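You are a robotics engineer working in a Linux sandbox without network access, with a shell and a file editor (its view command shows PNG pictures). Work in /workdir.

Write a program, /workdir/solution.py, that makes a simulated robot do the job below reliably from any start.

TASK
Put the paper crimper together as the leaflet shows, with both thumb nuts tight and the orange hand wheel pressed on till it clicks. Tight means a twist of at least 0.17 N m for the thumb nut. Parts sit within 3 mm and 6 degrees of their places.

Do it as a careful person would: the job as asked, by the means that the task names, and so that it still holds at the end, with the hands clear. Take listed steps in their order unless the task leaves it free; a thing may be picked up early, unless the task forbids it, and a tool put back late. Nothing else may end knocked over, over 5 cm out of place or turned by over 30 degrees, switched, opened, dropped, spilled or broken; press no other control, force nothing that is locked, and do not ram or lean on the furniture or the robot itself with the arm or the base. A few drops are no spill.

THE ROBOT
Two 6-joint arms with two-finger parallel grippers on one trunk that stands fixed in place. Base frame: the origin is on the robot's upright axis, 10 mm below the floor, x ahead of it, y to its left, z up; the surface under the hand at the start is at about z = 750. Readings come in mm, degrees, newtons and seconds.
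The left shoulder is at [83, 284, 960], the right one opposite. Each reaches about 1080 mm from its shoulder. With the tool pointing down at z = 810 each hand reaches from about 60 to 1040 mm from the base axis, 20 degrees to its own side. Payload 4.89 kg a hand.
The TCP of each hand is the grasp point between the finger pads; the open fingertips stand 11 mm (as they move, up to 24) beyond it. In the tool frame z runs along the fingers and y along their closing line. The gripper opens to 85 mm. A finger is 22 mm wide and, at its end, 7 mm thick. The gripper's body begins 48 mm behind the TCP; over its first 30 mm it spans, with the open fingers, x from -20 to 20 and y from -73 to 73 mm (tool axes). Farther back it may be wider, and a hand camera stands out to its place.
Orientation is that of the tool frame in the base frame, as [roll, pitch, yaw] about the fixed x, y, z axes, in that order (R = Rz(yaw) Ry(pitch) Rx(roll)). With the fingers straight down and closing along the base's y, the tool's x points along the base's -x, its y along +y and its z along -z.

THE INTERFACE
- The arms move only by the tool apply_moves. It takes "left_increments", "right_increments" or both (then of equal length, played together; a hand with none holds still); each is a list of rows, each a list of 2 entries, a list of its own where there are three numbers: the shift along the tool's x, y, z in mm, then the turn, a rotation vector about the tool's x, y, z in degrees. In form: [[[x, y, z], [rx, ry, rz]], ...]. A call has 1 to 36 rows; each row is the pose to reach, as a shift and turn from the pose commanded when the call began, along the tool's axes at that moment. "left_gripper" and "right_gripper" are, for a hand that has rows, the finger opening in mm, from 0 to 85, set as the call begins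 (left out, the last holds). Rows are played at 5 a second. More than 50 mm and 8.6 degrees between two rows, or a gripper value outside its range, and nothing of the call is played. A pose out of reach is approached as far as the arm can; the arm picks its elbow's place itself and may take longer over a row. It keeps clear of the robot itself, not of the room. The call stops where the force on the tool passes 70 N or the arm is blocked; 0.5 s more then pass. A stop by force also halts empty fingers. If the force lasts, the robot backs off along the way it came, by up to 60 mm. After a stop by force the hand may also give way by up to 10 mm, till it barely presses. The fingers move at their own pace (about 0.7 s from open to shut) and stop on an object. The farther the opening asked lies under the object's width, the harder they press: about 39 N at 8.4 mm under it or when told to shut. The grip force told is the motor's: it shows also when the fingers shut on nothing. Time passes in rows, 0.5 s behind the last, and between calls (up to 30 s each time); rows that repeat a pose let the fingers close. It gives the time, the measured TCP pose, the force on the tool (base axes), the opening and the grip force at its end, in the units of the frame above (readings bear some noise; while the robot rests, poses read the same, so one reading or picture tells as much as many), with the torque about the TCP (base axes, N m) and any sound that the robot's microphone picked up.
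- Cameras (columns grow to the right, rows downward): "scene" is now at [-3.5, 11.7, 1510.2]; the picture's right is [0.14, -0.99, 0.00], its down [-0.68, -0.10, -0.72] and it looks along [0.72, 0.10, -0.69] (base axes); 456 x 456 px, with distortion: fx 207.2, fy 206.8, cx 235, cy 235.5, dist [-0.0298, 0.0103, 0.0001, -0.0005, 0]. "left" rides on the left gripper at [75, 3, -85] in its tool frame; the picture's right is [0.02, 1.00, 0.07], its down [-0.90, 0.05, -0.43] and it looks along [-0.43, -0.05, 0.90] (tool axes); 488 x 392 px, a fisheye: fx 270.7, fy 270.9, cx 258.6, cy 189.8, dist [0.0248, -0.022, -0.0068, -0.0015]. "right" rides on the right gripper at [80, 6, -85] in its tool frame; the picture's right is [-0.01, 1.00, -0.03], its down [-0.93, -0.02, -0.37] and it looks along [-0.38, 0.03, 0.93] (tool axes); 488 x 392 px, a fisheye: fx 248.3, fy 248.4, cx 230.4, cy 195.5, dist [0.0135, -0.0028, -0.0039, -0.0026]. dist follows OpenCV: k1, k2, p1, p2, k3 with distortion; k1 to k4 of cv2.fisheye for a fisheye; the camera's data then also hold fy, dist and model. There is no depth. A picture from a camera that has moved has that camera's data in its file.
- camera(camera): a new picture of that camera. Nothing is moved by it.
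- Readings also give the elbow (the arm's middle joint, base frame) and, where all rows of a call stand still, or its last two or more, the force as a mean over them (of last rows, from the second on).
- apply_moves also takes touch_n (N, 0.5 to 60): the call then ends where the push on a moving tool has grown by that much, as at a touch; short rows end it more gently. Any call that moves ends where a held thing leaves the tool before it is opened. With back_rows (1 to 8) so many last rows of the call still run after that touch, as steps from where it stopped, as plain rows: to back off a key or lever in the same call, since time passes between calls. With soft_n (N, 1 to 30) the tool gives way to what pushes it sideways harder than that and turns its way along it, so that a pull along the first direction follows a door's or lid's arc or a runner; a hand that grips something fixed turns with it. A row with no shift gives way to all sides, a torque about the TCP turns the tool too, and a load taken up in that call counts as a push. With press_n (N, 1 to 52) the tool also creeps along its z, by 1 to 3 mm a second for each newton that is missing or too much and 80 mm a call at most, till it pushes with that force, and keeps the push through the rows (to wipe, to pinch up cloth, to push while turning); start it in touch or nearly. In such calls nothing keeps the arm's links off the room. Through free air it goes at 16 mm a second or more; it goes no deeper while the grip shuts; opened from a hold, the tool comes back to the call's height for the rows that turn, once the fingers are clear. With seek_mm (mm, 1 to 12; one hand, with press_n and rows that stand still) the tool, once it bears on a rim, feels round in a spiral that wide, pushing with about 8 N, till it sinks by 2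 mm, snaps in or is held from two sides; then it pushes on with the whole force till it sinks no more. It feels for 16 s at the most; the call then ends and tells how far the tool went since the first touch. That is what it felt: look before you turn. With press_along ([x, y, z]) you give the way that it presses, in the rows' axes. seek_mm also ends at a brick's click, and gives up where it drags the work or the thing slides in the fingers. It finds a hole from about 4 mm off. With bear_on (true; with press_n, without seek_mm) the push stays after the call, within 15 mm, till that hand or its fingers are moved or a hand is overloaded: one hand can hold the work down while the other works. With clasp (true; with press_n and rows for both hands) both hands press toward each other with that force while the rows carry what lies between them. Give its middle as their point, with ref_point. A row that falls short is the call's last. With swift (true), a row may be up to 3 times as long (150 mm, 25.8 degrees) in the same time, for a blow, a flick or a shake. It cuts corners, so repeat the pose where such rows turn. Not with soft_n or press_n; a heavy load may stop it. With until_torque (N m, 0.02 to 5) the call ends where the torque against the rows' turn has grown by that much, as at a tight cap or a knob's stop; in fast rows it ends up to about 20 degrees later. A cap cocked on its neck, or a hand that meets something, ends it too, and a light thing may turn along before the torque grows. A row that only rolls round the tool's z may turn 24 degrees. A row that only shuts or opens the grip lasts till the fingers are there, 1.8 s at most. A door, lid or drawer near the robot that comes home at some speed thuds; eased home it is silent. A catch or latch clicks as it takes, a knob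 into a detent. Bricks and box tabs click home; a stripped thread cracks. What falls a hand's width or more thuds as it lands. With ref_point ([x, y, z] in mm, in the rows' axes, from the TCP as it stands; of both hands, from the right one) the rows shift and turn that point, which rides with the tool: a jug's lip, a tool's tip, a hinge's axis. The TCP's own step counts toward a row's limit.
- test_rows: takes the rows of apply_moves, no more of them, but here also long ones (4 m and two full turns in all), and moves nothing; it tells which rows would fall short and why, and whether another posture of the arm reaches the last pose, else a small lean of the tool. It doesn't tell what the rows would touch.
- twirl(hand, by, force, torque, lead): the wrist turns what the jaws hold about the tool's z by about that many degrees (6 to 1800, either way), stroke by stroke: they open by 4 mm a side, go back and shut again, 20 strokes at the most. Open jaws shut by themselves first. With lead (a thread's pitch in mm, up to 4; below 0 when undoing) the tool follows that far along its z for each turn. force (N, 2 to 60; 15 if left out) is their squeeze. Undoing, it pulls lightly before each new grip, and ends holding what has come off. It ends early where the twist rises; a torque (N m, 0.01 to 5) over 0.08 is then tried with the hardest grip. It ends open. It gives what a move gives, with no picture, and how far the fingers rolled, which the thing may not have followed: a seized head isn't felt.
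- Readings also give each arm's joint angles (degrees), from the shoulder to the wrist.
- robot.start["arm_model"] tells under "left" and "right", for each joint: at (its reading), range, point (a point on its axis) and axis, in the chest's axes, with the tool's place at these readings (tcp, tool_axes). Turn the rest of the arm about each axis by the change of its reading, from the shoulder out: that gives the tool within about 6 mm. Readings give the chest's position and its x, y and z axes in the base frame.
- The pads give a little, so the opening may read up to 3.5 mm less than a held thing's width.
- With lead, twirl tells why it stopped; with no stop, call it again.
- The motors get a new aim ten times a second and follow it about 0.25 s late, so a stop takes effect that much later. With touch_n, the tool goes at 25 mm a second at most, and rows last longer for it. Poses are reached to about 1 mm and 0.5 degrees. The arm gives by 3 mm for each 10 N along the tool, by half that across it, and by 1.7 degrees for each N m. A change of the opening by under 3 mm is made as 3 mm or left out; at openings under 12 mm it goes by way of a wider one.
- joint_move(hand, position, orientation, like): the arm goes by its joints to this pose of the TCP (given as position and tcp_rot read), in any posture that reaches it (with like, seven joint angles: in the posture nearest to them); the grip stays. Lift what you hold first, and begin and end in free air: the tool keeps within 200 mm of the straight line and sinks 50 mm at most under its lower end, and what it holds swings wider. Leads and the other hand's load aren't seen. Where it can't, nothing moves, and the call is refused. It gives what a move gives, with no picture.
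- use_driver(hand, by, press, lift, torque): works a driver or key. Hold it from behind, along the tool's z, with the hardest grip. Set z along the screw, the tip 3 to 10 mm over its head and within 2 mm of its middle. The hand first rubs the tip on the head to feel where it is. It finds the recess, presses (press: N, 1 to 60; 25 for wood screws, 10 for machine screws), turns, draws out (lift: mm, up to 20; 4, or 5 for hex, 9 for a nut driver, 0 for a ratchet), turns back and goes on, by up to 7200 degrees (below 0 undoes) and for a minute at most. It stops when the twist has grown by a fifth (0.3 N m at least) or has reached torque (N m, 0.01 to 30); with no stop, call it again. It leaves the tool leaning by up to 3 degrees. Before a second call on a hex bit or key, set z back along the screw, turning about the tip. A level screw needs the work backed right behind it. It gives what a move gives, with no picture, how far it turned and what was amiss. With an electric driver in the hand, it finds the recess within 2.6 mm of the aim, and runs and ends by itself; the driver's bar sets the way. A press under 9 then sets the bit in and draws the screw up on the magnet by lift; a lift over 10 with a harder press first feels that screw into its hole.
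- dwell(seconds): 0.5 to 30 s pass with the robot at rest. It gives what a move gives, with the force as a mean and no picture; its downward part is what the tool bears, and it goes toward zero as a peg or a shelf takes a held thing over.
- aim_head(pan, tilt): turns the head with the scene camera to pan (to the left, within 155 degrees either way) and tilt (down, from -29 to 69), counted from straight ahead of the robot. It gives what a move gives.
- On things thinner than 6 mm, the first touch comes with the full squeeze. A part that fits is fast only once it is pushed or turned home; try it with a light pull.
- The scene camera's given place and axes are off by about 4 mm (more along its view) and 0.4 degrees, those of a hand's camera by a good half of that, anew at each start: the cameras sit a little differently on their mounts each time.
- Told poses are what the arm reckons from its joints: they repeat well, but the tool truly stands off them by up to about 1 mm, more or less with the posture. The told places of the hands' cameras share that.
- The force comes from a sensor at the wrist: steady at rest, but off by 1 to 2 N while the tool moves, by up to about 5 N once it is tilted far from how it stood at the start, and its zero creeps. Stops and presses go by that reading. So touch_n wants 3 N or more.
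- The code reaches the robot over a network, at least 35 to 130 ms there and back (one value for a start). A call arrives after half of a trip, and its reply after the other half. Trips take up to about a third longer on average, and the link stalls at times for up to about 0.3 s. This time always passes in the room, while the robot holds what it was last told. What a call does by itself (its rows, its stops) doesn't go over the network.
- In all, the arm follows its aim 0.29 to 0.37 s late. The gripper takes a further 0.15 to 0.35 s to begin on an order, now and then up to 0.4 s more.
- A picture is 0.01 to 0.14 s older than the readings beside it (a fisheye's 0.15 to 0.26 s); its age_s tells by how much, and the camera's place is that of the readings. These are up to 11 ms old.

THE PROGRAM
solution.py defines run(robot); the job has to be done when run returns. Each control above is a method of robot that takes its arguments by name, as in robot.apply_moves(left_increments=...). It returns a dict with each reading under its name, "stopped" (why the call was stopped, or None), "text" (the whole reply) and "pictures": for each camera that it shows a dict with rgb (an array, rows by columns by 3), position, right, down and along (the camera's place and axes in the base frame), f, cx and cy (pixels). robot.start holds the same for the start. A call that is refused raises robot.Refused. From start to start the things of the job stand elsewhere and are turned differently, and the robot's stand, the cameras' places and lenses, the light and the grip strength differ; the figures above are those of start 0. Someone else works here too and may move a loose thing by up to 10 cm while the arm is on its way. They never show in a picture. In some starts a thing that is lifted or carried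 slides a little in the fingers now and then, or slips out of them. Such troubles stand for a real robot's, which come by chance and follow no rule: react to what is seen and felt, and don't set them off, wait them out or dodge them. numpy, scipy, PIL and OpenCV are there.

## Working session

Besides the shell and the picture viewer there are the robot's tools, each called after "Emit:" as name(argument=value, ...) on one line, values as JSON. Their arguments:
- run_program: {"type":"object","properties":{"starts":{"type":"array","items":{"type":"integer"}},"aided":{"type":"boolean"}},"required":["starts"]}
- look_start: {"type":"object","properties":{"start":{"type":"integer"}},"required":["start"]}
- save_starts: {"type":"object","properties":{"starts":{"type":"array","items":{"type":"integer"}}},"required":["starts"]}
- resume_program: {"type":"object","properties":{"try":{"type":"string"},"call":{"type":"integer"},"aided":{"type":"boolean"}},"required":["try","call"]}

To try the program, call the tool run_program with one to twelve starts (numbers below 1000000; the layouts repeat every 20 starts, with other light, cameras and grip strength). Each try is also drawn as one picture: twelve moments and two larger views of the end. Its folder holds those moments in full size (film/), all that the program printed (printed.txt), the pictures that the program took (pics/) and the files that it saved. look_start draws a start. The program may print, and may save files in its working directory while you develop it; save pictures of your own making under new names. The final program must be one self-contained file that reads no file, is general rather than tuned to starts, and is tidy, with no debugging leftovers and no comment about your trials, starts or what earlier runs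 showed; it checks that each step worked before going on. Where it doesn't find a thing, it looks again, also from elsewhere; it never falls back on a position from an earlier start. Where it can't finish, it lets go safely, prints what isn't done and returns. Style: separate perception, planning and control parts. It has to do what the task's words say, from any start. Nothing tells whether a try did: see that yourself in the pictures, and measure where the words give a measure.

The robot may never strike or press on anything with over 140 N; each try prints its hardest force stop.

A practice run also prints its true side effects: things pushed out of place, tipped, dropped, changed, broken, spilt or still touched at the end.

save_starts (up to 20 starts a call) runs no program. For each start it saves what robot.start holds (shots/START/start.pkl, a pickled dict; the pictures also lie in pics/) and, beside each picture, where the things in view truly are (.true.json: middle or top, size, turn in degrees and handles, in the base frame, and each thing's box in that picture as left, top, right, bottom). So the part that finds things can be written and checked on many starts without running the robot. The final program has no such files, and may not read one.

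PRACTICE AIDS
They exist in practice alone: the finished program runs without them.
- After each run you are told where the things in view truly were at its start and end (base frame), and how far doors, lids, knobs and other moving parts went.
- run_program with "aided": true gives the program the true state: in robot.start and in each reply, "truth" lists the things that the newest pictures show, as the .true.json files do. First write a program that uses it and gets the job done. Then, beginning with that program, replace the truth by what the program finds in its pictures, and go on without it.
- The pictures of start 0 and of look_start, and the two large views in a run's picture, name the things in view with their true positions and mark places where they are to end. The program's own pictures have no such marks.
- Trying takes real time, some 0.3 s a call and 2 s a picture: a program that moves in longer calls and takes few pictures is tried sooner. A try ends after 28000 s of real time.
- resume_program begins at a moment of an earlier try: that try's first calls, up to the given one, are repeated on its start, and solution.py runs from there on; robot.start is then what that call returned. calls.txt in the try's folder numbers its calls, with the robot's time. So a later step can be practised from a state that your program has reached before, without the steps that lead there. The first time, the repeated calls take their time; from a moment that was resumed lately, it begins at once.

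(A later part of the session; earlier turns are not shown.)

```bash
cd /workdir && cat src/00_head.py src/10_kit.py
```

```text
"""Assembles the paper crimper with a two-armed robot.

Parts of this file: geometry, the kit's shapes, perception, planning, control, and the job.
Lengths are in mm, angles in degrees, forces in N. A pose is a 4 x 4 matrix.
"""
import collections
import contextlib
import functools
import itertools
import math

import cv2
import numpy as np
from scipy import ndimage
from scipy.optimize import linprog
from scipy.spatial.transform import Rotation


# ======================================================================================
# Geometry
# ======================================================================================

X, Y, Z = np.eye(3)


def unit(v):
    v = np.asarray(v, float)
    return v / (np.linalg.norm(v, axis=-1, keepdims=True) + 1e-12)


def turn(vector):
    """The rotation matrix of a rotation vector."""
    return cv2.Rodrigues(np.radians(np.asarray(vector, float)))[0]


def turn_vector(matrix):
    return Rotation.from_matrix(matrix).as_rotvec(degrees=True)


def pose(place=(0, 0, 0), axes=np.eye(3)):
    result = np.eye(4)
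    result[:3, :3], result[:3, 3] = axes, place
    return result


def spin(vector):
    return pose(axes=turn(vector))


def inverse(p):
    return pose(-p[:3, :3].T @ p[:3, 3], p[:3, :3].T)


def carry(p, points):
    return np.asarray(points, float) @ p[:3, :3].T + p[:3, 3]


def moved(p, shift=(0, 0, 0), vector=(0, 0, 0)):
    """The pose shifted, and turned about its own origin, along the outer frame's axes."""
    return pose(p[:3, 3] + shift, turn(vector) @ p[:3, :3])


def gap(a, b):
    """The distance and the angle between two poses."""
    return (float(np.linalg.norm(a[:3, 3] - b[:3, 3])),
            float(np.linalg.norm(turn_vector(a[:3, :3].T @ b[:3, :3]))))


def angle_between(a, b):
    return math.degrees(math.acos(float(np.clip(unit(a) @ unit(b), -1, 1))))


def heading(v):
    return math.degrees(math.atan2(v[1], v[0]))


def wrap(angle):
    return (angle + 180) % 360 - 180


def spaced(lo, hi, step):
    """The middles of equal pieces of a span."""
    count = max(1, math.ceil((hi - lo) / step - 0.013))
    return lo + (np.arange(count) + 0.5) * (hi - lo) / count


def fenced(lo, hi, step):
    """The ends of equal pieces of a span."""
    return np.linspace(lo, hi, math.ceil((hi - lo) / step) + 1)


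def lattice(*values):
    return np.stack(np.meshgrid(*values, indexing="ij"), -1).astype(float)


class Box:
    """A block along the axes, its edges rounded by a small radius (one for all, or one for each direction)."""

    def __init__(self, xs, ys, zs, rounding=0.0):
        self.lo, self.hi = np.sort(np.array([xs, ys, zs], float)).T
        self.rounding = np.ones(3) * rounding

    def scaled(self, k):
        return Box(*zip(self.lo * k, self.hi * k), self.rounding * k)

    def distance(self, points):
        """How far points lie outside (below zero: inside)."""
        return np.maximum(self.lo - points, points - self.hi).max(-1)

    def span(self, eye, rays):
        """Where rays enter and leave, in ray lengths."""
        rays = np.where(np.abs(rays) < 1e-9, 1e-9, rays)
        a, b = (self.lo - eye) / rays, (self.hi - eye) / rays
        return np.minimum(a, b).max(-1), np.maximum(a, b).min(-1)

    def skin(self, step):
        points = lattice(*(fenced(lo, hi, step) for lo, hi in zip(self.lo, self.hi))).reshape(-1, 3)
        return points[self.distance(points) > -1e-6]

    def edges(self, step):
        """For each edge: points, their direction, and their offset from the rounding's axis."""
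        for axis in range(3):
            i, j = (axis + 1) % 3, (axis + 2) % 3
            along = spaced(self.lo[axis], self.hi[axis], step)
            for a, b in itertools.product((-1, 1), repeat=2):
                out = a * np.eye(3)[i] + b * np.eye(3)[j]
                rows = np.tile([np.where(out > 0, self.hi, self.lo), np.eye(3)[axis], out * self.rounding[axis]],
                               (len(along), 1, 1))
                rows[:, 0, axis] = along
                yield rows


class Rod:
    """A cylinder along one of the axes."""

    def __init__(self, axis, through, radius, ends):
        self.axis, self.radius = axis, radius
        self.through = np.array(through, float)
        self.ends = np.sort(np.array(ends, float))
        self.lo = self.through - radius * (1 - axis) + axis * self.ends[0]
        self.hi = self.through + radius * (1 - axis) + axis * self.ends[1]

    def scaled(self, k):
        return Rod(self.axis, self.through * k, self.radius * k, self.ends * k)

    def distance(self, points):
        along = points @ self.axis
        across = np.linalg.norm((points - self.through) * (1 - self.axis), axis=-1)
        return np.maximum(across - self.radius, np.maximum(self.ends[0] - along, along - self.ends[1]))

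    def span(self, eye, rays):
        start, way = (eye - self.through) * (1 - self.axis), rays * (1 - self.axis)
        a, b = (way * way).sum(-1) + 1e-12, way @ start
        root = np.sqrt(np.maximum(b * b - a * (start @ start - self.radius ** 2), 0))
        along = rays @ self.axis
        along = np.where(np.abs(along) < 1e-9, 1e-9, along)
        first, last = ((end - eye @ self.axis) / along for end in self.ends)
        return (np.maximum((-b - root) / a, np.minimum(first, last)),
                np.minimum((-b + root) / a, np.maximum(first, last)))

    def ring(self, step):
        angles = spaced(0, 2 * np.pi, min(step / self.radius, 0.4))[:, None]
        return np.cos(angles) * np.roll(self.axis, 1) + np.sin(angles) * np.roll(self.axis, 2)

    def skin(self, step):
        middles = self.through + fenced(*self.ends, step)[:, None] * self.axis
        return np.vstack([middles, *(middles + self.radius * way for way in self.ring(step))])

    def edges(self, step):
        ring = self.ring(step)
        for end in self.ends:
            points = self.through + self.axis * end + self.radius * ring
            yield np.stack([points, np.cross(self.axis, ring), 0 * ring], 1)

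    def lines(self, directions, step):
        """Lines along the mantle, in these directions from the axis."""
        along = spaced(*self.ends, step)[:, None] * self.axis
        for direction in directions:
            yield np.stack([self.through + self.radius * direction + along, 0 * along + self.axis, 0 * along], 1)

    def outline(self, eye, step):
        to_eye = (eye - self.through) * (1 - self.axis)
        cos = min(self.radius / (np.linalg.norm(to_eye) + 1e-9), 1.0)
        side = np.cross(self.axis, unit(to_eye)) * math.sqrt(1 - cos * cos)
        return self.lines([unit(to_eye) * cos + side, unit(to_eye) * cos - side], step)


class Shape:
    """Boxes and rods joined, less some bores, with points along the edges that result."""

    def __init__(self, solids, bores=(), step=1.5):
        self.solids, self.bores, self.step = list(solids), list(bores), step
        self.lo = np.min([s.lo for s in self.solids], 0)
        self.hi = np.max([s.hi for s in self.solids], 0)
        self.reach = float(np.linalg.norm(np.maximum(-self.lo, self.hi)))

    def scaled(self, k):
        return Shape([s.scaled(k) for s in self.solids], [b.scaled(k) for b in self.bores], self.step * k)

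    def distance(self, points):
        return np.min([s.distance(points) for s in self.solids], 0)

    def contains(self, points):
        inside = self.distance(points) < 0
        for bore in self.bores:
            inside &= bore.distance(points) > 0
        return inside

    def creases(self):
        """Those edges of the solids and bores at which the whole shape has a corner."""
        pieces = [e for s in self.solids + self.bores for e in s.edges(self.step)]
        for bore in self.bores:
            pieces += bore.lines([np.roll(bore.axis, 1), -np.roll(bore.axis, 1)], self.step)
        rows = np.vstack(pieces)
        u = unit(np.cross(rows[:, 1], [0.31, 0.53, 0.79]))
        v = np.cross(rows[:, 1], u)
        filled = np.mean([self.contains(rows[:, 0] + 0.1 * (math.cos(a) * u + math.sin(a) * v))
                          for a in spaced(0, 2 * np.pi, np.pi / 8)], 0)
        return rows[np.abs(np.abs(filled - 0.5) - 0.25) < 0.14]

    def skin(self):
        """Points spread over the faces and edges."""
        return np.vstack([solid.skin(2 * self.step) for solid in self.solids])

    def edges(self, eye):
        """Points on the edges and outlines as this eye sees them, their directions, and which are in sight."""
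        outlines = [line for s in self.solids if isinstance(s, Rod) for line in s.outline(eye, self.step)]
        corners, ways, bulges = np.vstack([self.creases] + outlines).transpose(1, 0, 2)
        diagonal = unit(bulges)
        grazing = unit(np.cross(ways, corners - eye))
        match = (grazing * diagonal).sum(1, keepdims=True)
        shown = np.where(np.abs(match) > math.sqrt(0.5), grazing * np.sign(match), diagonal)
        points = corners - bulges + shown * np.abs(bulges).max(1, keepdims=True)
        return points, ways, ~self.hides(eye, corners)

    def hides(self, eye, points, beyond=1.0):
        """Whether the lines of sight, followed to so many times the points' distance, pass through the shape."""
        enter, leave = Box(*zip(self.lo, self.hi)).span(eye, points - eye)
        hidden = np.minimum(leave, beyond) > np.maximum(enter, 0)
        rays = points[hidden] - eye
        if len(rays):
            holes = [b.span(eye, rays) for b in self.bores]
            through = np.zeros(len(rays))
            for solid in self.solids:
                a, b = solid.span(eye, rays)
                a, b = np.maximum(a, 0), np.minimum(b, beyond)
                through += np.maximum(b - a, 0) - sum(np.maximum(np.minimum(b, d) - np.maximum(a, c), 0) for c, d in holes)
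            hidden[hidden.copy()] = through * np.linalg.norm(rays, axis=-1) > 0.2
        return hidden


# ======================================================================================
# The kit and the gripper
#
# The kit's sizes are nominal ones; its common scale is measured at the start. The frame's
# x runs along the rollers toward the hand wheel, its y away from the feed plate, and its
# origin lies on the board under the rollers' middle. A part's origin is its middle, and
# its axes are the frame's once it is in place (the wheel's z points away from its hub).
# ======================================================================================

SIDES = (-1, 1)
PLATE, NUT, WHEEL = "feed plate", "thumb nut", "hand wheel"
POST_X, POST_Y, POST_TOP, STUD_TOP = 60.0, 18.0, 80.0, 99.5
BEARING_X = POST_X + 0.4  # outward within their play, to leave room for the rollers' collars
PEDESTAL_Y, PEDESTAL_TOP, PIN_TOP = -47.0, 46.0, 52.0
LOWER_AXIS, UPPER_AXIS = 40.0, 64.0
SHORT_END, LONG_END = 70.5, 86.0
NUT_FLATS = 23.3  # its least width
BOARD_HALF, BOARD_THICKNESS = np.array([330.0, 160.0]), 12.0


def frame_shape():
    solids = [Box((-74.5, 74.5), (-67.5, 39.5), (2.1, 10.6)),
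              Box((-22.2, 22.2), (-56.1, -38.0), (10.6, PEDESTAL_TOP), (3.5, 3.5, 2.5))]
    for side in SIDES:
        xs = (side * 54.3, side * 65.7)
        solids += [Box(xs, (s * 11.1, s * 24.9), (7, POST_TOP), 1.5) for s in SIDES]
        solids += [Box(xs, (-POST_Y, POST_Y), (7, 25.5)),
                   Rod(Z, (side * POST_X, -side * POST_Y, 0), 3, (POST_TOP, STUD_TOP - 1)),
                   Rod(Z, (side * 14, PEDESTAL_Y, 0), 1.6, (PEDESTAL_TOP, PIN_TOP - 0.5))]
    return Shape(solids, step=2.5)


def board_shape():
    """The board, with the rests for the rollers, the bridge and the feed plate that are part of it."""
    solids = [Box((-BOARD_HALF[0], BOARD_HALF[0]), (-BOARD_HALF[1], BOARD_HALF[1]), (-BOARD_THICKNESS, 0))]
    for side in SIDES:
        for x, y, half in ((235 + 40 * side, 110, 21), (190 + 25 * side, 15, 13)):
            solids.append(Box((x - 4, x + 4), (y - half, y + half), (0, 7)))
        for y in (45, 115):
            xs = (-234 + 42 * side, -226 + 42 * side)
            solids += [Box(xs, (y - 8, y + 8), (0, 9.8))] + [Box(xs, (y + 8 * s, y + 11.5 * s), (0, 17)) for s in SIDES]
    return Shape(solids, step=8)


def bearing_shape(height, grooves):
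    zs = (-height / 2, height / 2)
    cheeks = [Box((side * 6.5, side * 9.5), (-15, 15), zs) for side in SIDES]
    return Shape([Box((-6.5, 6.5), (-10.7, 10.7), zs)] + cheeks,
                 [Rod(X, (0, 0, side * height / 2), 4.2, (-9.5, 9.5)) for side in grooves], step=1.4)


def roller_shape(end):
    return Shape([Rod(X, (0, 0, 0), 11.6, (-33.3, 33.3)), Rod(X, (0, 0, 0), 5.8, (-50, 50)),
                  Rod(X, (0, 0, 0), 3.95, (-SHORT_END, end))], step=2)


def bridge_shape():
    return Shape([Box((-72, 72), (-26, 26), (-4, 4), (0, 0, 4))],
                 [Rod(Z, (side * POST_X, -side * POST_Y, 0), 3.5, (-4, 4)) for side in SIDES], step=2.5)


def plate_shape():
    lips = [Box((side * 33.3, side * 36), (-17, 17), (0.5, 5.5)) for side in SIDES]
    return Shape([Box((-36, 36), (-17, 17), (-5.5, 0.5))] + lips,
                 [Rod(Z, (side * 14, 0, 0), 2.7, (-5.5, 0.5)) for side in SIDES], step=1.8)


def nut_shape():
    return Shape([Rod(Z, (0, 0, 0), 12.35, (-3, 7)), Rod(Z, (0, 0, 0), 7, (-7, -3))],
                 [Rod(Z, (0, 0, 0), 2.8, (-7, 7))], step=1.4)


def wheel_shape():
    return Shape([Rod(Z, (0, 0, 0), 21, (-4, 10)), Rod(Z, (0, 0, 0), 9, (-10, -4))],
                 [Rod(Z, (0, 0, 0), 4, (-10, 4))], step=1.8)


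# A colour is its warmth, greenness and lightness less those of the board; these are their spans.
GOLDEN = ((0.8, 4), (-0.2, 1), (-3, 3))
WHITE = ((0.25, 0.9), (-0.2, 0.1), (-0.15, 3))
BLACK = ((0.15, 0.8), (-0.2, 0.1), (-3, 0.2))
STEEL = ((0.2, 0.9), (-0.2, 0.15), (-3, 3))
PURPLE = ((0, 0.7), (-1, -0.17), (-3, 3))


class Kind:
    """A kind of part.

    seats: its poses in the frame; lead: how far from a seat it first meets the frame, coming along `way`;
    twins: the turns that leave it as it is; ups: its axes that may point up at rest, the right one first;
    pinches: its axes along which fingers can close, the one that suits the seat first.
    """

    def __init__(self, name, shape, colour, seats, lead, twins, ups, pinches, way=-Z):
        self.name, self.shape, self.colour, self.seats, self.lead = name, shape, np.array(colour), seats, lead
        self.twins, self.pinches, self.way = twins, pinches, way
        self.faces = [turn(180 * X) if up[2] < 0 else turn(90 * np.cross(up, Z)) for up in ups]
        self.size = shape.hi - shape.lo
        self.long, self.roller = self.size[0] > 60, name.endswith("roller")

    def alike(self, a, b):
        """Whether the part looks the same with these two sets of axes."""
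        return any(np.trace(a.T @ b @ twin[:3, :3]) > 2.9997 for twin in self.twins)


def kit(k):
    """The kinds of parts at this scale, in the leaflet's order."""
    def seat(x, y, z, vector=0 * Z):
        return pose(k * np.array([x, y, z]), turn(vector))

    def turns(axis, step):
        return [spin(angle * axis) for angle in range(0, 360, step)]

    def bearing(name, colour, foot, height, grooves):
        twins = [a @ b for a in turns(Z, 180) for b in turns(X, 360 // len(grooves))]
        return Kind(name + " bearing", bearing_shape(height, grooves).scaled(k), colour,
                    [seat(side * BEARING_X, 0, foot + height / 2) for side in SIDES], k * (POST_TOP - foot),
                    twins, (Z, X, Y, -Z), (X, Y))

    def roller(name, end, axis):
        twins = [a @ b for a in turns(Z, 180 if end == SHORT_END else 360) for b in turns(X, 15)]
        return Kind(name + " roller", roller_shape(end).scaled(k), STEEL, [seat(0, 0, axis)], 6 * k, twins, [Z], [Y])

    return [Kind(PLATE, plate_shape().scaled(k), STEEL, [seat(0, PEDESTAL_Y, PEDESTAL_TOP + 5.5)],
                 k * (PIN_TOP - PEDESTAL_TOP), turns(Z, 180), (Z, Y, -Z), (Y, X)),
            bearing("brass", GOLDEN, LOWER_AXIS - 14, 14, [1]),
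            roller("long", LONG_END, LOWER_AXIS),
            bearing("white", WHITE, LOWER_AXIS, 24, SIDES),
            roller("short", SHORT_END, UPPER_AXIS),
            bearing("black", BLACK, UPPER_AXIS, 16, [-1]),
            Kind("bridge", bridge_shape().scaled(k), PURPLE, [seat(0, 0, POST_TOP + 4.3)],
                 k * (STUD_TOP - POST_TOP), turns(Z, 180), (Z, -Z), [Y]),
            Kind(NUT, nut_shape().scaled(k), GOLDEN, [seat(s * POST_X, -s * POST_Y, POST_TOP + 15.5) for s in SIDES],
                 k * (STUD_TOP - POST_TOP - 8.3), turns(Z, 15), (Z, X, -Z), [Y]),
            Kind(WHEEL, wheel_shape().scaled(k), GOLDEN, [seat(LONG_END - 1, 0, LOWER_AXIS, 90 * Y)],
                 11 * k, turns(Z, 15), (Z, X, -Z), [Y], -X)]


def tip_reach(opening):
    """How far the fingertips stand beyond the TCP: they swing forward as they close."""
    return math.sqrt(57.1 ** 2 - (opening / 2 - 4.9) ** 2) - 32.9


def gripper_shape(opening):
    half, tip = opening / 2, tip_reach(opening)
    solids = [Box((-20, 20), (-73, 73), (-102, -60)), Box((-20, 20), (-22, 22), (-60, -48)),
              Rod(Z, (0, 0, 0), 40, (-200, -102)), Box((-56, -20), (-20, 20), (-120, -83))]
    for s in SIDES:
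        solids += [Box((-11, 11), (s * half, s * (half + 7)), (tip - 42, tip)),
                   Box((-9, 9), (s * (half + 7), s * (half + 13.5)), (tip - 42, tip - 6)),
                   Box((-14, 14), (s * half, s * (half + 32)), (tip - 58, tip - 42)),
                   Box((-19.5, 19.5), (s * half * 0.6, s * min(half + 48, 75)), (-61, tip - 58))]
    return Shape(solids)


@functools.lru_cache(maxsize=None)
def hand_shape(opening):
    """The gripper with its camera and the wrist."""
    return Shape(gripper_shape(opening).solids + [Box((58, 106), (-24, 24), (-120, -79)),
                                                  Rod(Z, (0, 0, 0), 70, (-330, -200))], step=5)
```

```bash
cd /workdir && cat src/20_vision.py
```

```text
# ======================================================================================
# Perception: pictures, and fitting shapes to their edges
# ======================================================================================

EDGE_WAYS = 8


def told_camera(picture):
    u, _, vt = np.linalg.svd(np.array([picture["right"], picture["down"], picture["along"]], float).T)
    return pose(picture["position"], u @ vt)


def sample(image, pixels, mode=cv2.INTER_LINEAR):
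    """The image's values at a table (or a list) of pixel places."""
    table = np.float32(pixels if pixels.ndim == 3 else pixels[None])
    values = cv2.remap(image, table[..., 0], table[..., 1], mode, borderMode=cv2.BORDER_REPLICATE)
    return values if pixels.ndim == 3 else values[0]


class Picture:
    """A picture with its lens."""

    def __init__(self, data):
        self.rgb = np.asarray(data["rgb"], np.uint8)
        self.focal = np.array([data["f"], data.get("fy", data["f"])], float)
        self.centre = np.array([data["cx"], data["cy"]], float)
        self.dist = np.array(data.get("dist", [0] * 5), float)
        self.fisheye = data.get("model") == "fisheye"

    def project(self, points):
        """Pixel places of points given in the camera's axes."""
        radius = np.hypot(points[..., 0], points[..., 1]) + 1e-9
        bent = np.arctan2(radius, points[..., 2])
        terms = self.dist
        if not self.fisheye:
            bent, terms = np.tan(np.minimum(bent, 1.3)), self.dist[[0, 1, 4]]
        bent = bent * np.polyval([*terms[::-1], 1], bent * bent)
        return points[..., :2] * (bent / radius)[..., None] * self.focal + self.centre

    def covers(self, pixels):
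        inside = ((pixels > 4) & (pixels < np.array(self.rgb.shape[1::-1]) - 5)).all(-1)
        return inside & (np.linalg.norm((pixels - self.centre) / self.focal, axis=-1) < 0.98)

    def tints(self):
        """Each pixel's warmth, greenness and lightness."""
        logs = np.log(cv2.GaussianBlur(self.rgb.astype(np.float32), (0, 0), 1.0) + 6)
        return logs @ np.float32([[1, 0, -1], [-0.5, 1, -0.5], [1 / 3] * 3]).T

    def edges(self):
        return Edges(self.rgb)


class Edges:
    """A picture's edges, with changes of colour stressed against those of brightness."""

    def __init__(self, rgb):
        image = cv2.GaussianBlur(rgb.astype(np.float32) / 255, (0, 0), 0.7)
        grey = (image @ np.float32([0.3, 0.55, 0.15]))[..., None]
        self.image = grey + 1.5 * (image - grey)
        self.level = cv2.blur(image.mean(2), (7, 7)) + 0.05

    def maps(self):
        """For each of some directions, how clearly an edge with that normal passes near each pixel (0 to 255)."""
        du, dv = (cv2.Sobel(self.image, -1, *order) / 8 for order in ((1, 0), (0, 1)))
        slopes = [np.linalg.norm(du * math.cos(a) + dv * math.sin(a), axis=2) / self.level
                  for a in np.arange(EDGE_WAYS) * np.pi / EDGE_WAYS]
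        maps = []
        for i, slope in enumerate(slopes):
            across = slopes[i - EDGE_WAYS // 2]
            clear = np.maximum(slope - 1.5 * across - 0.015, 0) / (slope + 0.06)
            maps.append(cv2.GaussianBlur(clear, (0, 0), 0.9))
        return np.uint8(np.array(maps) * 255)

    def find(self, pixels, normals, radius):
        """How far along each normal the likeliest edge lies, and how clear it is (0 to 1)."""
        steps = np.arange(-radius - 1, radius + 1.01, 0.5)
        line = pixels[:, None] + steps[None, :, None] * normals[:, None]
        sideways = (normals[:, ::-1] * (-1, 1))[:, None]
        profile = sum(sample(self.image, line + k * sideways, cv2.INTER_CUBIC) for k in (-1, 0, 1)) / 3
        slope = np.linalg.norm(profile[:, 2:] - profile[:, :-2], axis=2) / sample(self.level, pixels)[:, None]
        before, here, after, steps = slope[:, :-2], slope[:, 1:-1], slope[:, 2:], steps[2:-2]
        merit = ((here > before) & (here >= after)) * np.sqrt(here) * np.exp(-(steps / radius) ** 2)
        best = np.arange(len(merit)), merit.argmax(1)
        clarity = (merit[best] > 0) * np.clip((here[best] - 0.03) / 0.12, 0, 1)
        bend = np.minimum(before[best] - 2 * here[best] + after[best], -1e-9)
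        return np.where(clarity > 0, steps[best[1]] + (before[best] - after[best]) / (4 * bend), 0), clarity


class View:
    """A picture, the pose that it was taken from, and the (shape, pose) of things known to block the sight."""

    def __init__(self, picture, camera, blockers=()):
        self.picture, self.camera, self.blockers = picture, camera, list(blockers)
        self.eye = camera[:3, 3]

    def project(self, points):
        return self.picture.project((points - self.eye) @ self.camera[:3, :3])

    def shows(self, points):
        seen = self.picture.covers(self.project(points))
        for shape, place in self.blockers:
            back = inverse(place)
            seen &= ~shape.hides(carry(back, self.eye), carry(back, points))
        return seen

    def tints(self, points):
        return sample(self.picture.tints, self.project(points))

    def past(self, blockers):
        return View(self.picture, self.camera, self.blockers + list(blockers))

    def relative_to(self, origin):
        back = inverse(origin)
        return View(self.picture, back @ self.camera, [(shape, back @ place) for shape, place in self.blockers])

    def slopes(self, points):
        """How many pixels each point's image moves for a millimetre along each axis."""
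        return (self.project(points[..., None, :] + 0.01 * np.eye(3)) - self.project(points)[..., None, :]) * 100


class Outline:
    """Where a view should show the edges of a shape at a pose."""

    def __init__(self, view, shape, place):
        self.view, self.edges = view, view.picture.edges
        points, ways, facing = shape.edges(carry(inverse(place), view.eye))
        points, ways = carry(place, points[facing]), ways[facing] @ place[:3, :3].T
        seen = view.shows(points)
        self.share = float(seen.mean()) if len(seen) else 0.0
        self.points, self.ways = points[seen], ways[seen]
        self.pixels = view.project(self.points)
        along = view.project(self.points + 0.1 * self.ways) - self.pixels
        self.normals = unit(along)[:, ::-1] * (1, -1)
        self.lengths = np.linalg.norm(np.cross(self.ways, unit(self.points - view.eye)), axis=1)

    def __len__(self):
        return len(self.points)

    def measure(self, radius):
        """For each point: pixels moved across its edge per mm along each axis, pixels to go, and a weight."""
        offsets, clarity = self.edges.find(self.pixels, self.normals, radius)
        return np.einsum("nij,nj->ni", self.view.slopes(self.points), self.normals), offsets, clarity * self.lengths


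def rigid_columns(points, slopes, origin):
    """How edge offsets change with a shift along, and a turn about, the axes of a pose."""
    axes = origin[:3, :3]
    return np.hstack([slopes @ axes, np.radians(np.cross(points - origin[:3, 3], slopes)) @ axes])


def robust_step(columns, offsets, weights, radius, so_far, spread):
    """The change of parameters that best explains the offsets, stray edges aside, within a prior spread."""
    prior = 1 / np.square(spread)
    step = np.zeros(len(prior))
    for width in (1.0, 0.7, 0.5, 0.4, 0.4):
        trust = weights / (1 + ((offsets - columns @ step) / (width * radius)) ** 2) ** 2
        step = np.linalg.solve(columns.T @ (columns * trust[:, None]) + np.diag(prior),
                               columns.T @ (trust * offsets) - prior * so_far)
    return step


def refine(shape, views, start, spread, radii=(3, 3, 2, 2, 1.5)):
    """The pose near the start whose edges fit the views; spread is the likely shift and turn along each axis."""
    place, total = start, np.zeros(6)
    for radius in radii:
        outlines = [o for o in (Outline(view, shape, place) for view in views) if len(o)]
        if not outlines:
            break
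        slopes, offsets, weights = (np.concatenate(c) for c in zip(*(o.measure(radius) for o in outlines)))
        columns = rigid_columns(np.vstack([o.points for o in outlines]), slopes, pose(place[:3, 3]))
        step = robust_step(columns, offsets, weights, radius, total, spread)
        place, total = moved(place, step[:3], step[3:]), total + step
    return place


class Fit:
    """How well the views bear out a pose: support is the share of its edges found, evidence grows with their number."""

    def __init__(self, shape, views, place):
        found = expected = 0.0
        for view in views:
            outline = Outline(view, shape, place)
            if len(outline):
                offsets, clarity = outline.edges.find(outline.pixels, outline.normals, 2)
                found += (np.sqrt(clarity) * np.exp(-(offsets / 1.2) ** 2)) @ outline.lengths
                expected += outline.lengths.sum()
        self.pose, self.support, self.evidence = place, found / max(expected, 20), found - 0.45 * expected


def match(shape, views, trials, spread, keep=3):
    """The best fit among trials, each of them some axes and a cluster of places."""
    ranked = []
    for axes, places in trials:
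        middle, scores, expected = places.mean(0), np.zeros(len(places)), 20.0
        for view in views:
            outline = Outline(view, shape, pose(middle, axes))
            maps = outline.edges.maps
            pixels = outline.pixels[:, None] + (places - middle) @ view.slopes(outline.points)
            columns, rows = np.clip(np.rint(pixels).astype(int), 0, np.array(maps.shape[:0:-1]) - 1).T
            ways = np.rint(np.arctan2(*outline.normals.T[::-1]) / np.pi * EDGE_WAYS).astype(int) % EDGE_WAYS
            scores += maps[ways, rows, columns] @ outline.lengths
            expected += outline.lengths.sum()
        ranked.append((scores.max() / expected, pose(places[scores.argmax()], axes)))
    ranked.sort(key=lambda entry: -entry[0])
    fits = [Fit(shape, views, refine(shape, views, place, spread)) for _, place in ranked[:keep]]
    return max(fits, key=lambda fit: fit.evidence)


class Calibration:
    """The frame's pose, the kit's scale, each camera's mount error and each arm's offset, fitted together."""

    def __init__(self, frame, scale):
        self.frame, self.scale = frame, scale
        self.mounts, self.offsets = np.zeros((2, 6)), np.zeros((2, 3))
        self.views, self.touches = [], {}

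    def mount_error(self, arm):
        return pose(self.mounts[arm, :3], turn(self.mounts[arm, 3:]))

    def corrected(self, arm, view):
        return View(view.picture, moved(view.camera @ self.mount_error(arm), self.offsets[arm]), view.blockers)

    def fit(self, radii):
        """Uses views (arm, uncorrected view) and touches (arm: told height of the pedestal's top)."""
        spread = np.r_[[30] * 4, 0.05, np.tile([2, 2, 2, 0.3, 0.3, 0.3], 2), [0.7] * 6]
        for radius in radii:
            shape = frame_shape().scaled(self.scale)
            rows = [self._edge_rows(arm, self.corrected(arm, view), shape, radius) for arm, view in self.views]
            rows += [self._touch_row(arm, height) for arm, height in self.touches.items()]
            so_far = np.r_[np.zeros(5), self.mounts.ravel(), self.offsets.ravel()]
            step = robust_step(*(np.concatenate(c) for c in zip(*rows)), radius, so_far, spread)
            self.frame = moved(self.frame, step[:3], step[3] * Z)
            self.scale *= 1 + step[4]
            self.mounts += step[5:17].reshape(2, 6)
            self.offsets += step[17:].reshape(2, 3)

    def supports(self):
        shape = frame_shape().scaled(self.scale)
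        return [Fit(shape, [self.corrected(arm, view)], self.frame).support for arm, view in self.views]

    def _edge_rows(self, arm, view, shape, radius):
        outline = Outline(view, shape, self.frame)
        columns = np.zeros((len(outline), 23))
        if not len(outline):
            return columns, np.zeros(0), np.zeros(0)
        slopes, offsets, weights = outline.measure(radius)
        columns[:, :4] = rigid_columns(outline.points, slopes, pose(self.frame[:3, 3]))[:, [0, 1, 2, 5]]
        columns[:, 4] = (slopes * (outline.points - self.frame[:3, 3])).sum(1)
        columns[:, 5 + 6 * arm:11 + 6 * arm] = -rigid_columns(outline.points, slopes, view.camera)
        columns[:, 17 + 3 * arm:20 + 3 * arm] = -slopes
        return columns, offsets, weights

    def _touch_row(self, arm, height):
        columns = np.zeros((1, 23))
        columns[0, [2, 4, 19 + 3 * arm]] = 1, PEDESTAL_TOP * self.scale, -1
        miss = height + self.offsets[arm, 2] - self.frame[2, 3] - PEDESTAL_TOP * self.scale
        return 0.1 * columns, np.array([0.1 * miss]), np.array([3e5])
```

```bash
cd /workdir && cat src/30_bench.py
```

```text
# ======================================================================================
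# Perception: what lies where
# ======================================================================================

CELL = 2.5
LEVEL = [5, 5, 0.01, 0.01, 0.01, 5]
FREE = [4, 4, 3, 6, 6, 8]
LEAST_SUPPORT = 0.5


def largest_patch(mask, points):
    """The rectangle round the mask's largest patch: its pose (x along it, toward the right) and its sides."""
    count, labels, stats, _ = cv2.connectedComponentsWithStats(np.uint8(ndimage.binary_opening(mask, iterations=2)))
    if count < 2:
        return None, (0, 0)
    patch = points[labels == 1 + stats[1:, cv2.CC_STAT_AREA].argmax()]
    middle, sides, angle = cv2.minAreaRect(np.float32(patch[:, :2]))
    yaw = (angle + 90 * (sides[1] > sides[0])) % 180 - 180
    return pose([*middle, patch[0, 2]], turn(yaw * Z)), sorted(sides, reverse=True)


def rough_layout(view, height):
    """The blue board's and the purple frame's rough poses from the head's picture, if it shows them."""
    points = lattice(np.arange(150, 1100, 4), np.arange(-800, 800, 4), [height])[:, :, 0]
    tints = view.tints(points)
    board, sides = largest_patch((tints[..., 0] < -0.15) & view.shows(points), points)
    if not (520 < sides[0] < 760 and 240 < sides[1] < 420):
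        return None
    on_board = (np.abs(carry(inverse(board), points)[..., :2]) < np.array(sides) / 2).all(-1)
    frame, _ = largest_patch(on_board & (tints[..., 1] < np.median(tints[on_board, 1]) + PURPLE[1][1]), points)
    return None if frame is None else (board, frame)


def find_frame(views, near, scales, lifts):
    """The frame's fit and scale, sought round a place: first by its colour, then by its edges."""
    points = near + lattice(np.arange(-200, 200, CELL), np.arange(-200, 200, CELL), [10])[:, :, 0]
    purple = seen = 0
    for view in views:
        shown, greenness = view.shows(points), view.tints(points)[..., 1]
        if shown.any():
            purple, seen = purple + shown * (greenness < np.median(greenness[shown]) + PURPLE[1][1]), seen + shown
    base, _ = largest_patch(ndimage.binary_closing(purple > 0.6 * seen, iterations=2), points)
    if base is None:
        return None, None
    shifts = lattice(fenced(-10, 10, 2), fenced(-10, 10, 2), np.array(lifts) - 10).reshape(-1, 3)
    turned = [base @ spin((flip + angle) * Z) for flip in (0, 180) for angle in fenced(-6, 6, 2)]
    spread = [5, 5, np.ptp(lifts) + 0.01, 0.01, 0.01, 5]
    fits = [(match(frame_shape().scaled(k), views,
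                   [(p[:3, :3], carry(p, 14 * k * Y) + shifts) for p in turned], spread, 1), k)
            for k in scales]
    return max(fits, key=lambda entry: entry[0].support)


class Part:
    """A loose part; if it is caught on its way into a seat, with that seat."""

    def __init__(self, kind, place, seat=None):
        self.kind, self.pose, self.seat = kind, place, seat

    @property
    def place(self):
        return self.pose[:3, 3]

    @property
    def body(self):
        return self.kind.shape, self.pose


class Clutter:
    """A map from above of what stands out in colour from both the board and the table."""

    def __init__(self, bench, views):
        local = lattice(np.arange(-480, 480, CELL), np.arange(-230, 260, CELL), [0])[:, :, 0]
        self.points = carry(bench.board, local)
        self.points[..., 2] = bench.floor(self.points) + 7
        self.outside = outside = bench.past_edge(self.points)
        total, weights = np.zeros(outside.shape), 0.3
        for view in views:
            steepness = unit(view.eye - self.points)[..., 2]
            shown = steepness > 0.5
            shown[shown.copy()] = view.shows(self.points[shown])
            tints = view.tints(self.points) * np.float32([1, 1.5, 0.3])
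            grounds = [tints[shown & ground] for ground in (outside < -10, (outside > 10) & (outside < 40))]
            gaps = [np.linalg.norm(tints - np.median(ground, 0), axis=-1) for ground in grounds if len(ground) > 50]
            if gaps:
                total = total + shown * steepness ** 2 * np.clip((np.min(gaps, 0) - 0.12) / 0.2, 0, 1)
                weights = weights + shown * steepness ** 2
        # Long streaks are the leaflet and the edges of the board and the table.
        self.level = cv2.morphologyEx(np.float32(total / weights), cv2.MORPH_TOPHAT, np.ones((101, 1)))

    def erase(self, shape, place):
        local, eye = carry(inverse(place), self.points), carry(inverse(place), place[:3, 3] + 1e4 * Z)
        self.level[ndimage.binary_dilation(shape.hides(eye, local, 1.01), iterations=2)] = 0

    def seeds(self, kind):
        """Places and yaws at which a patch has about this kind's size, the likeliest first."""
        count = math.ceil(kind.shape.reach / CELL) + 6
        cells = lattice(*[np.arange(-count, count + 1) * CELL] * 2, [0])[:, :, 0]
        yaws, responses = np.arange(0, 180, 6 if kind.long else 180), []
        for yaw in yaws:
            outside = (kind.shape.distance(cells @ turn(yaw * Z)) if kind.long
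                       else np.linalg.norm(cells, axis=-1) - kind.size[:2].mean() / 2)
            core, rim = outside < 0, (outside > 7) & (outside < 14)
            responses.append(cv2.filter2D(self.level, -1, np.float32(core / core.sum() - 0.7 * rim / rim.sum())))
        best, ways = np.max(responses, 0), np.argmax(responses, 0)
        peaks = (best > 0.35) & (best == ndimage.maximum_filter(best, 9))
        return [(self.points[peaks][i], yaws[ways[peaks][i]]) for i in np.argsort((self.outside > 15)[peaks] - best[peaks])]


class Bench:
    """What is known of the board, the frame with the parts fitted so far, and the loose parts."""

    def __init__(self, board, frame, scale):
        self.board, self.frame, self.scale = board, frame, scale
        self.kinds = kit(scale)
        self.board_shape, self.frame_shape = board_shape().scaled(scale), frame_shape().scaled(scale)
        self.loose, self.fitted = [], []

    def assembly(self):
        return [(self.frame_shape, self.frame)] + [(kind.shape, self.frame @ seat) for kind, seat in self.fitted]

    def bodies(self, but=None):
        return self.assembly() + [part.body for part in self.loose if part is not but]

    def missing(self, kind):
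        known = [part.kind for part in self.loose] + [fitted for fitted, _ in self.fitted]
        return len(kind.seats) - known.count(kind)

    def past_edge(self, points):
        """How far points lie outside the board, seen from above."""
        return (np.abs(carry(inverse(self.board), points)[..., :2]) - BOARD_HALF * self.scale).max(-1)

    def floor(self, points):
        return self.board[2, 3] - (self.past_edge(points) > 0) * BOARD_THICKNESS * self.scale

    def resting(self, shape, axes, places):
        """The places, each at the height where the shape touches the board or the table."""
        skin = shape.skin[::1 + len(shape.skin) // 200] @ axes.T
        return np.c_[places[:, :2], (self.floor(places[:, None] + skin) - skin[:, 2]).max(1)]

    def best_views(self, views, place, part=None):
        """The nearest views that show a place, with all else that is known as blocking their sight."""
        views = [view.past(self.bodies(part)) for view in views if unit(view.eye - place)[2] > 0.45]
        probes = place + lattice((-8, 8), (-8, 8), [6]).reshape(-1, 3)
        views = [view for view in views if view.shows(probes).mean() > 0.4]
        return sorted(views, key=lambda view: np.linalg.norm(view.eye - place))[:4]

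    def has_colour(self, colour, views, place):
        probes = place + lattice(*[fenced(-6, 6, 3)] * 2, (-2, 2)).reshape(-1, 3)
        board = carry(self.board, lattice(fenced(-300, 300, 30), fenced(-140, 140, 20), [0]).reshape(-1, 3))
        tints = [view.tints(probes).mean(0) - np.median(view.tints(board[shown]), 0)
                 for view in views if (shown := view.shows(board)).any()]
        return bool(tints) and ((colour[:, 0] < np.mean(tints, 0)) & (np.mean(tints, 0) < colour[:, 1])).all()

    def _frame_fit(self, views, start, radii):
        views = [view.past((kind.shape, start @ seat) for kind, seat in self.fitted) for view in views]
        return Fit(self.frame_shape, views, refine(self.frame_shape, views, start, LEVEL, radii))

    def track_frame(self, views):
        """Takes the frame's pose anew. Tells whether the views show it."""
        fit = self._frame_fit(views, self.frame, (5, 3, 2, 2, 1.5))
        if fit.support < 0.6:
            found, _ = find_frame(views, self.frame[:3, 3], [self.scale], [0])
            if found is not None:
                fit = max(fit, self._frame_fit(views, found.pose, (5, 3, 2, 2, 1.5)), key=lambda f: f.support)
        log('frame', self, fit)
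        if fit.support > LEAST_SUPPORT:
            self.frame = fit.pose
        return fit.support > LEAST_SUPPORT

    def frame_stands(self, view):
        """Whether the view shows the frame where it was last measured."""
        known, best = (self._frame_fit([view], self.frame, radii).support for radii in ((), (5, 3, 2, 1.5)))
        log('stands', known, best)
        return known > max(0.75 * best, 0.42)

    def is_seated(self, kind, seat, views):
        """Whether the views show such a part in this seat, with both its ends all the way in."""
        others = [(self.frame_shape, self.frame)] + [(k.shape, self.frame @ s) for k, s in self.fitted if s is not seat]
        views = [view.past(others) for view in views]
        fit = Fit(kind.shape, views, refine(kind.shape, views, self.frame @ seat, [3] * 6))
        distance, angle = gap(fit.pose, self.frame @ seat)
        ends = np.array([kind.shape.lo * X, kind.shape.hi * X])
        short = (carry(seat, ends) - carry(inverse(self.frame) @ fit.pose, ends)) @ kind.way
        log('seated', kind, fit, self.frame, seat, short.max(), len(self.fitted))
        return fit.support > 0.55 and distance < 3 and angle < 5 and short.max() < 2.6

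    def seek_at_seat(self, kind, seat, views):
        """Looks for a part that is caught on its way into this seat. It is then the first loose one."""
        if not self.missing(kind) or any(part.seat is seat for part in self.loose):
            return
        places = carry(self.frame, seat[:3, 3] - fenced(0, kind.lead + 4, 1.5)[:, None] * kind.way)
        fit = match(kind.shape, [view.past(self.assembly()) for view in views], [((self.frame @ seat)[:3, :3], places)], FREE)
        log('at seat', fit.support, carry(inverse(self.frame @ seat), fit.pose[:3, 3]))
        if fit.support > 0.62:
            self.loose.insert(0, Part(kind, fit.pose, seat))

    def lies_there(self, part, view):
        """Whether the view shows the loose part where it was last measured."""
        views = [view.past(self.bodies(part))]
        fit = Fit(part.kind.shape, views, refine(part.kind.shape, views, part.pose, [0.3] * 6))
        log('lies', fit.support, *gap(fit.pose, part.pose))
        return fit.support > 0.45

    def update(self, views):
        """Checks the loose parts that the views show, and seeks those that are missing."""
        for part in list(self.loose):
            own = self.best_views(views, part.place, part)
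            if len(own) > 1:
                fit = self._refit(part, own)
                nearest = Fit(part.kind.shape, own[:1], fit.pose)
                log('check', part, fit, nearest)
                place = self._bedded(part.kind, own, fit.pose)
                if min(fit.support, nearest.support + 0.07) > LEAST_SUPPORT and gap(place, part.pose)[0] < 3:
                    part.pose = place
                else:
                    self.loose.remove(part)
        wanted = sorted(filter(self.missing, self.kinds), key=lambda kind: -kind.size[0] * kind.size[1])
        if wanted:
            clutter = Clutter(self, [view.past(self.assembly()) for view in views])
            for part in self.loose:
                clutter.erase(*part.body)
            for thorough in (False, True):
                for kind in wanted:
                    self._seek(kind, views, clutter, thorough)

    def _refit(self, part, views):
        """The part's fit where it is taken to be or, if that is a poor one, close by."""
        shape = part.kind.shape
        fit = Fit(shape, views, refine(shape, views, part.pose, FREE))
        if fit.support > 0.72:
            return fit
        places = part.place + lattice(fenced(-8, 8, 1), fenced(-8, 8, 1), [0]).reshape(-1, 3)
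        close_by = match(shape, views, [(turn(yaw * Z) @ part.pose[:3, :3], places) for yaw in (-3, 0, 3)], FREE, 1)
        return close_by if close_by.support > fit.support + 0.05 else fit

    def _bedded(self, kind, views, place):
        """The pose let down onto the board, its rests or the table, where it is all but that."""
        skin = carry(place, kind.shape.skin)
        heights = skin[:, 2] - self.floor(skin)
        local = carry(inverse(self.board), skin)
        for rest in self.board_shape.solids[1:]:
            over = (rest.distance(local * (1, 1, 0) + Z) < -0.3) & (local[:, 2] > rest.hi[2] - 3)
            heights[over] = local[over, 2] - rest.hi[2]
        level = turn(heading(place[:3, 0]) * Z)[:, :2]
        rises = np.c_[np.ones(len(skin)), np.radians(np.cross(skin - place[:3, 3], Z)) @ level]
        lowest = linprog(X, -rises, heights, bounds=[(None, None), (0, 0) if kind.roller else (-6, 6), (-6, 6)]).x
        rested = moved(place, lowest[0] * Z, level @ lowest[1:])
        change = np.abs(carry(rested, kind.shape.skin) - skin).max()
        log('bed', kind, place, rested, change)
        if change > 2 + 0.045 * kind.shape.reach or np.abs(rested[2, :3]).max() < 0.985:
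            return place
        return refine(kind.shape, views, rested, LEVEL, (2, 2, 1.5))

    def _seek(self, kind, views, clutter, thorough):
        for seed, yaw in clutter.seeds(kind)[:5 if kind.long else 14] if self.missing(kind) else ():
            own = self.best_views(views, seed)
            if not self.missing(kind) or len(own) < 2 or not self.has_colour(kind.colour, own, seed):
                continue
            fit = match(kind.shape, own, self._trials(kind, seed, yaw, thorough), FREE)
            fit = self._right_way_round(kind, own, fit)
            log('seek', kind, seed, thorough, fit)
            if fit.support > (LEAST_SUPPORT if thorough or kind.roller else 0.68):
                self.loose.append(Part(kind, self._bedded(kind, own, fit.pose)))
                clutter.erase(kind.shape, fit.pose)

    def _trials(self, kind, seed, yaw, thorough):
        """The ways in which the part may lie near the seed; thorough ones are also on other faces and on things."""
        yaws = [yaw + end + d for end in (0, 180) for d in fenced(-10, 10, 2)] if kind.long else range(0, 360, 15)
        level = []
        for face, angle in itertools.product(kind.faces if thorough else kind.faces[:1], yaws):
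            axes = self.board[:3, :3] @ turn(angle * Z) @ face
            if not any(kind.alike(axes, other) for other in level):
                level.append(axes)
        leans = [0 * Z]
        if not kind.long and abs(self.past_edge(seed) - 4) < 12:
            outward = unit([self.past_edge(seed + axis) - self.past_edge(seed) for axis in (X, Y, Z)])
            leans += [angle * np.cross(Z, outward) for angle in (14, 28, 42)]
        along, across = (27, 7.5) if kind.roller else (9, 7.5) if kind.long else (6, 6)
        shifts = lattice(fenced(-along, along, 1.5), fenced(-across, across, 1.5), [0]).reshape(-1, 3)
        places = carry(pose(seed, self.board[:3, :3] @ turn(yaw * Z)), shifts)
        lifts = fenced(0, 15 if thorough else 7.5 * kind.long, 2.5)
        for lean, axes in itertools.product(leans, level):
            low = self.resting(kind.shape, turn(lean) @ axes, places)
            yield turn(lean) @ axes, np.vstack([low + lift * Z for lift in lifts])

    def _right_way_round(self, kind, views, fit):
        """Parts look much the same upside down or end for end, so both ways are tried."""
        if kind.roller:
            longer = max((fit.pose @ spin(end * Z) for end in (0, 180)), key=lambda p: self._shaft_goes_on(views, p))
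            agrees = (self._shaft_goes_on(views, longer) > 0.68) == (kind.name == "long roller")
            return Fit(kind.shape, views if agrees else [], longer)
        other = fit.pose @ spin(180 * Y)
        if kind.alike(fit.pose[:3, :3], other[:3, :3]):
            return fit
        return max(fit, Fit(kind.shape, views, refine(kind.shape, views, other, FREE)), key=lambda f: f.evidence)

    def _shaft_goes_on(self, views, place):
        """How much the stretch that only the long roller has looks like shaft, not like what is beside it (0 to 1)."""
        stretch = carry(place, self.scale * fenced(SHORT_END + 4, LONG_END - 3, 1)[:, None] * X)
        shaft = stretch - 18 * self.scale * place[:3, 0]
        votes = []
        for view in views:
            aside = 9 * unit(np.cross(place[:3, 0], view.eye - stretch[0]))
            others = np.median(view.tints(shaft), 0), view.tints(stretch + aside), view.tints(stretch - aside)
            to_shaft, *to_sides = (np.linalg.norm((view.tints(stretch) - o) * (1, 1, 0.25), axis=1) for o in others)
            votes += list((1 - to_shaft / (np.min(to_sides, 0) + to_shaft + 1e-6))[view.shows(stretch)])
        return float(np.median(votes)) if votes else 0.0
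```

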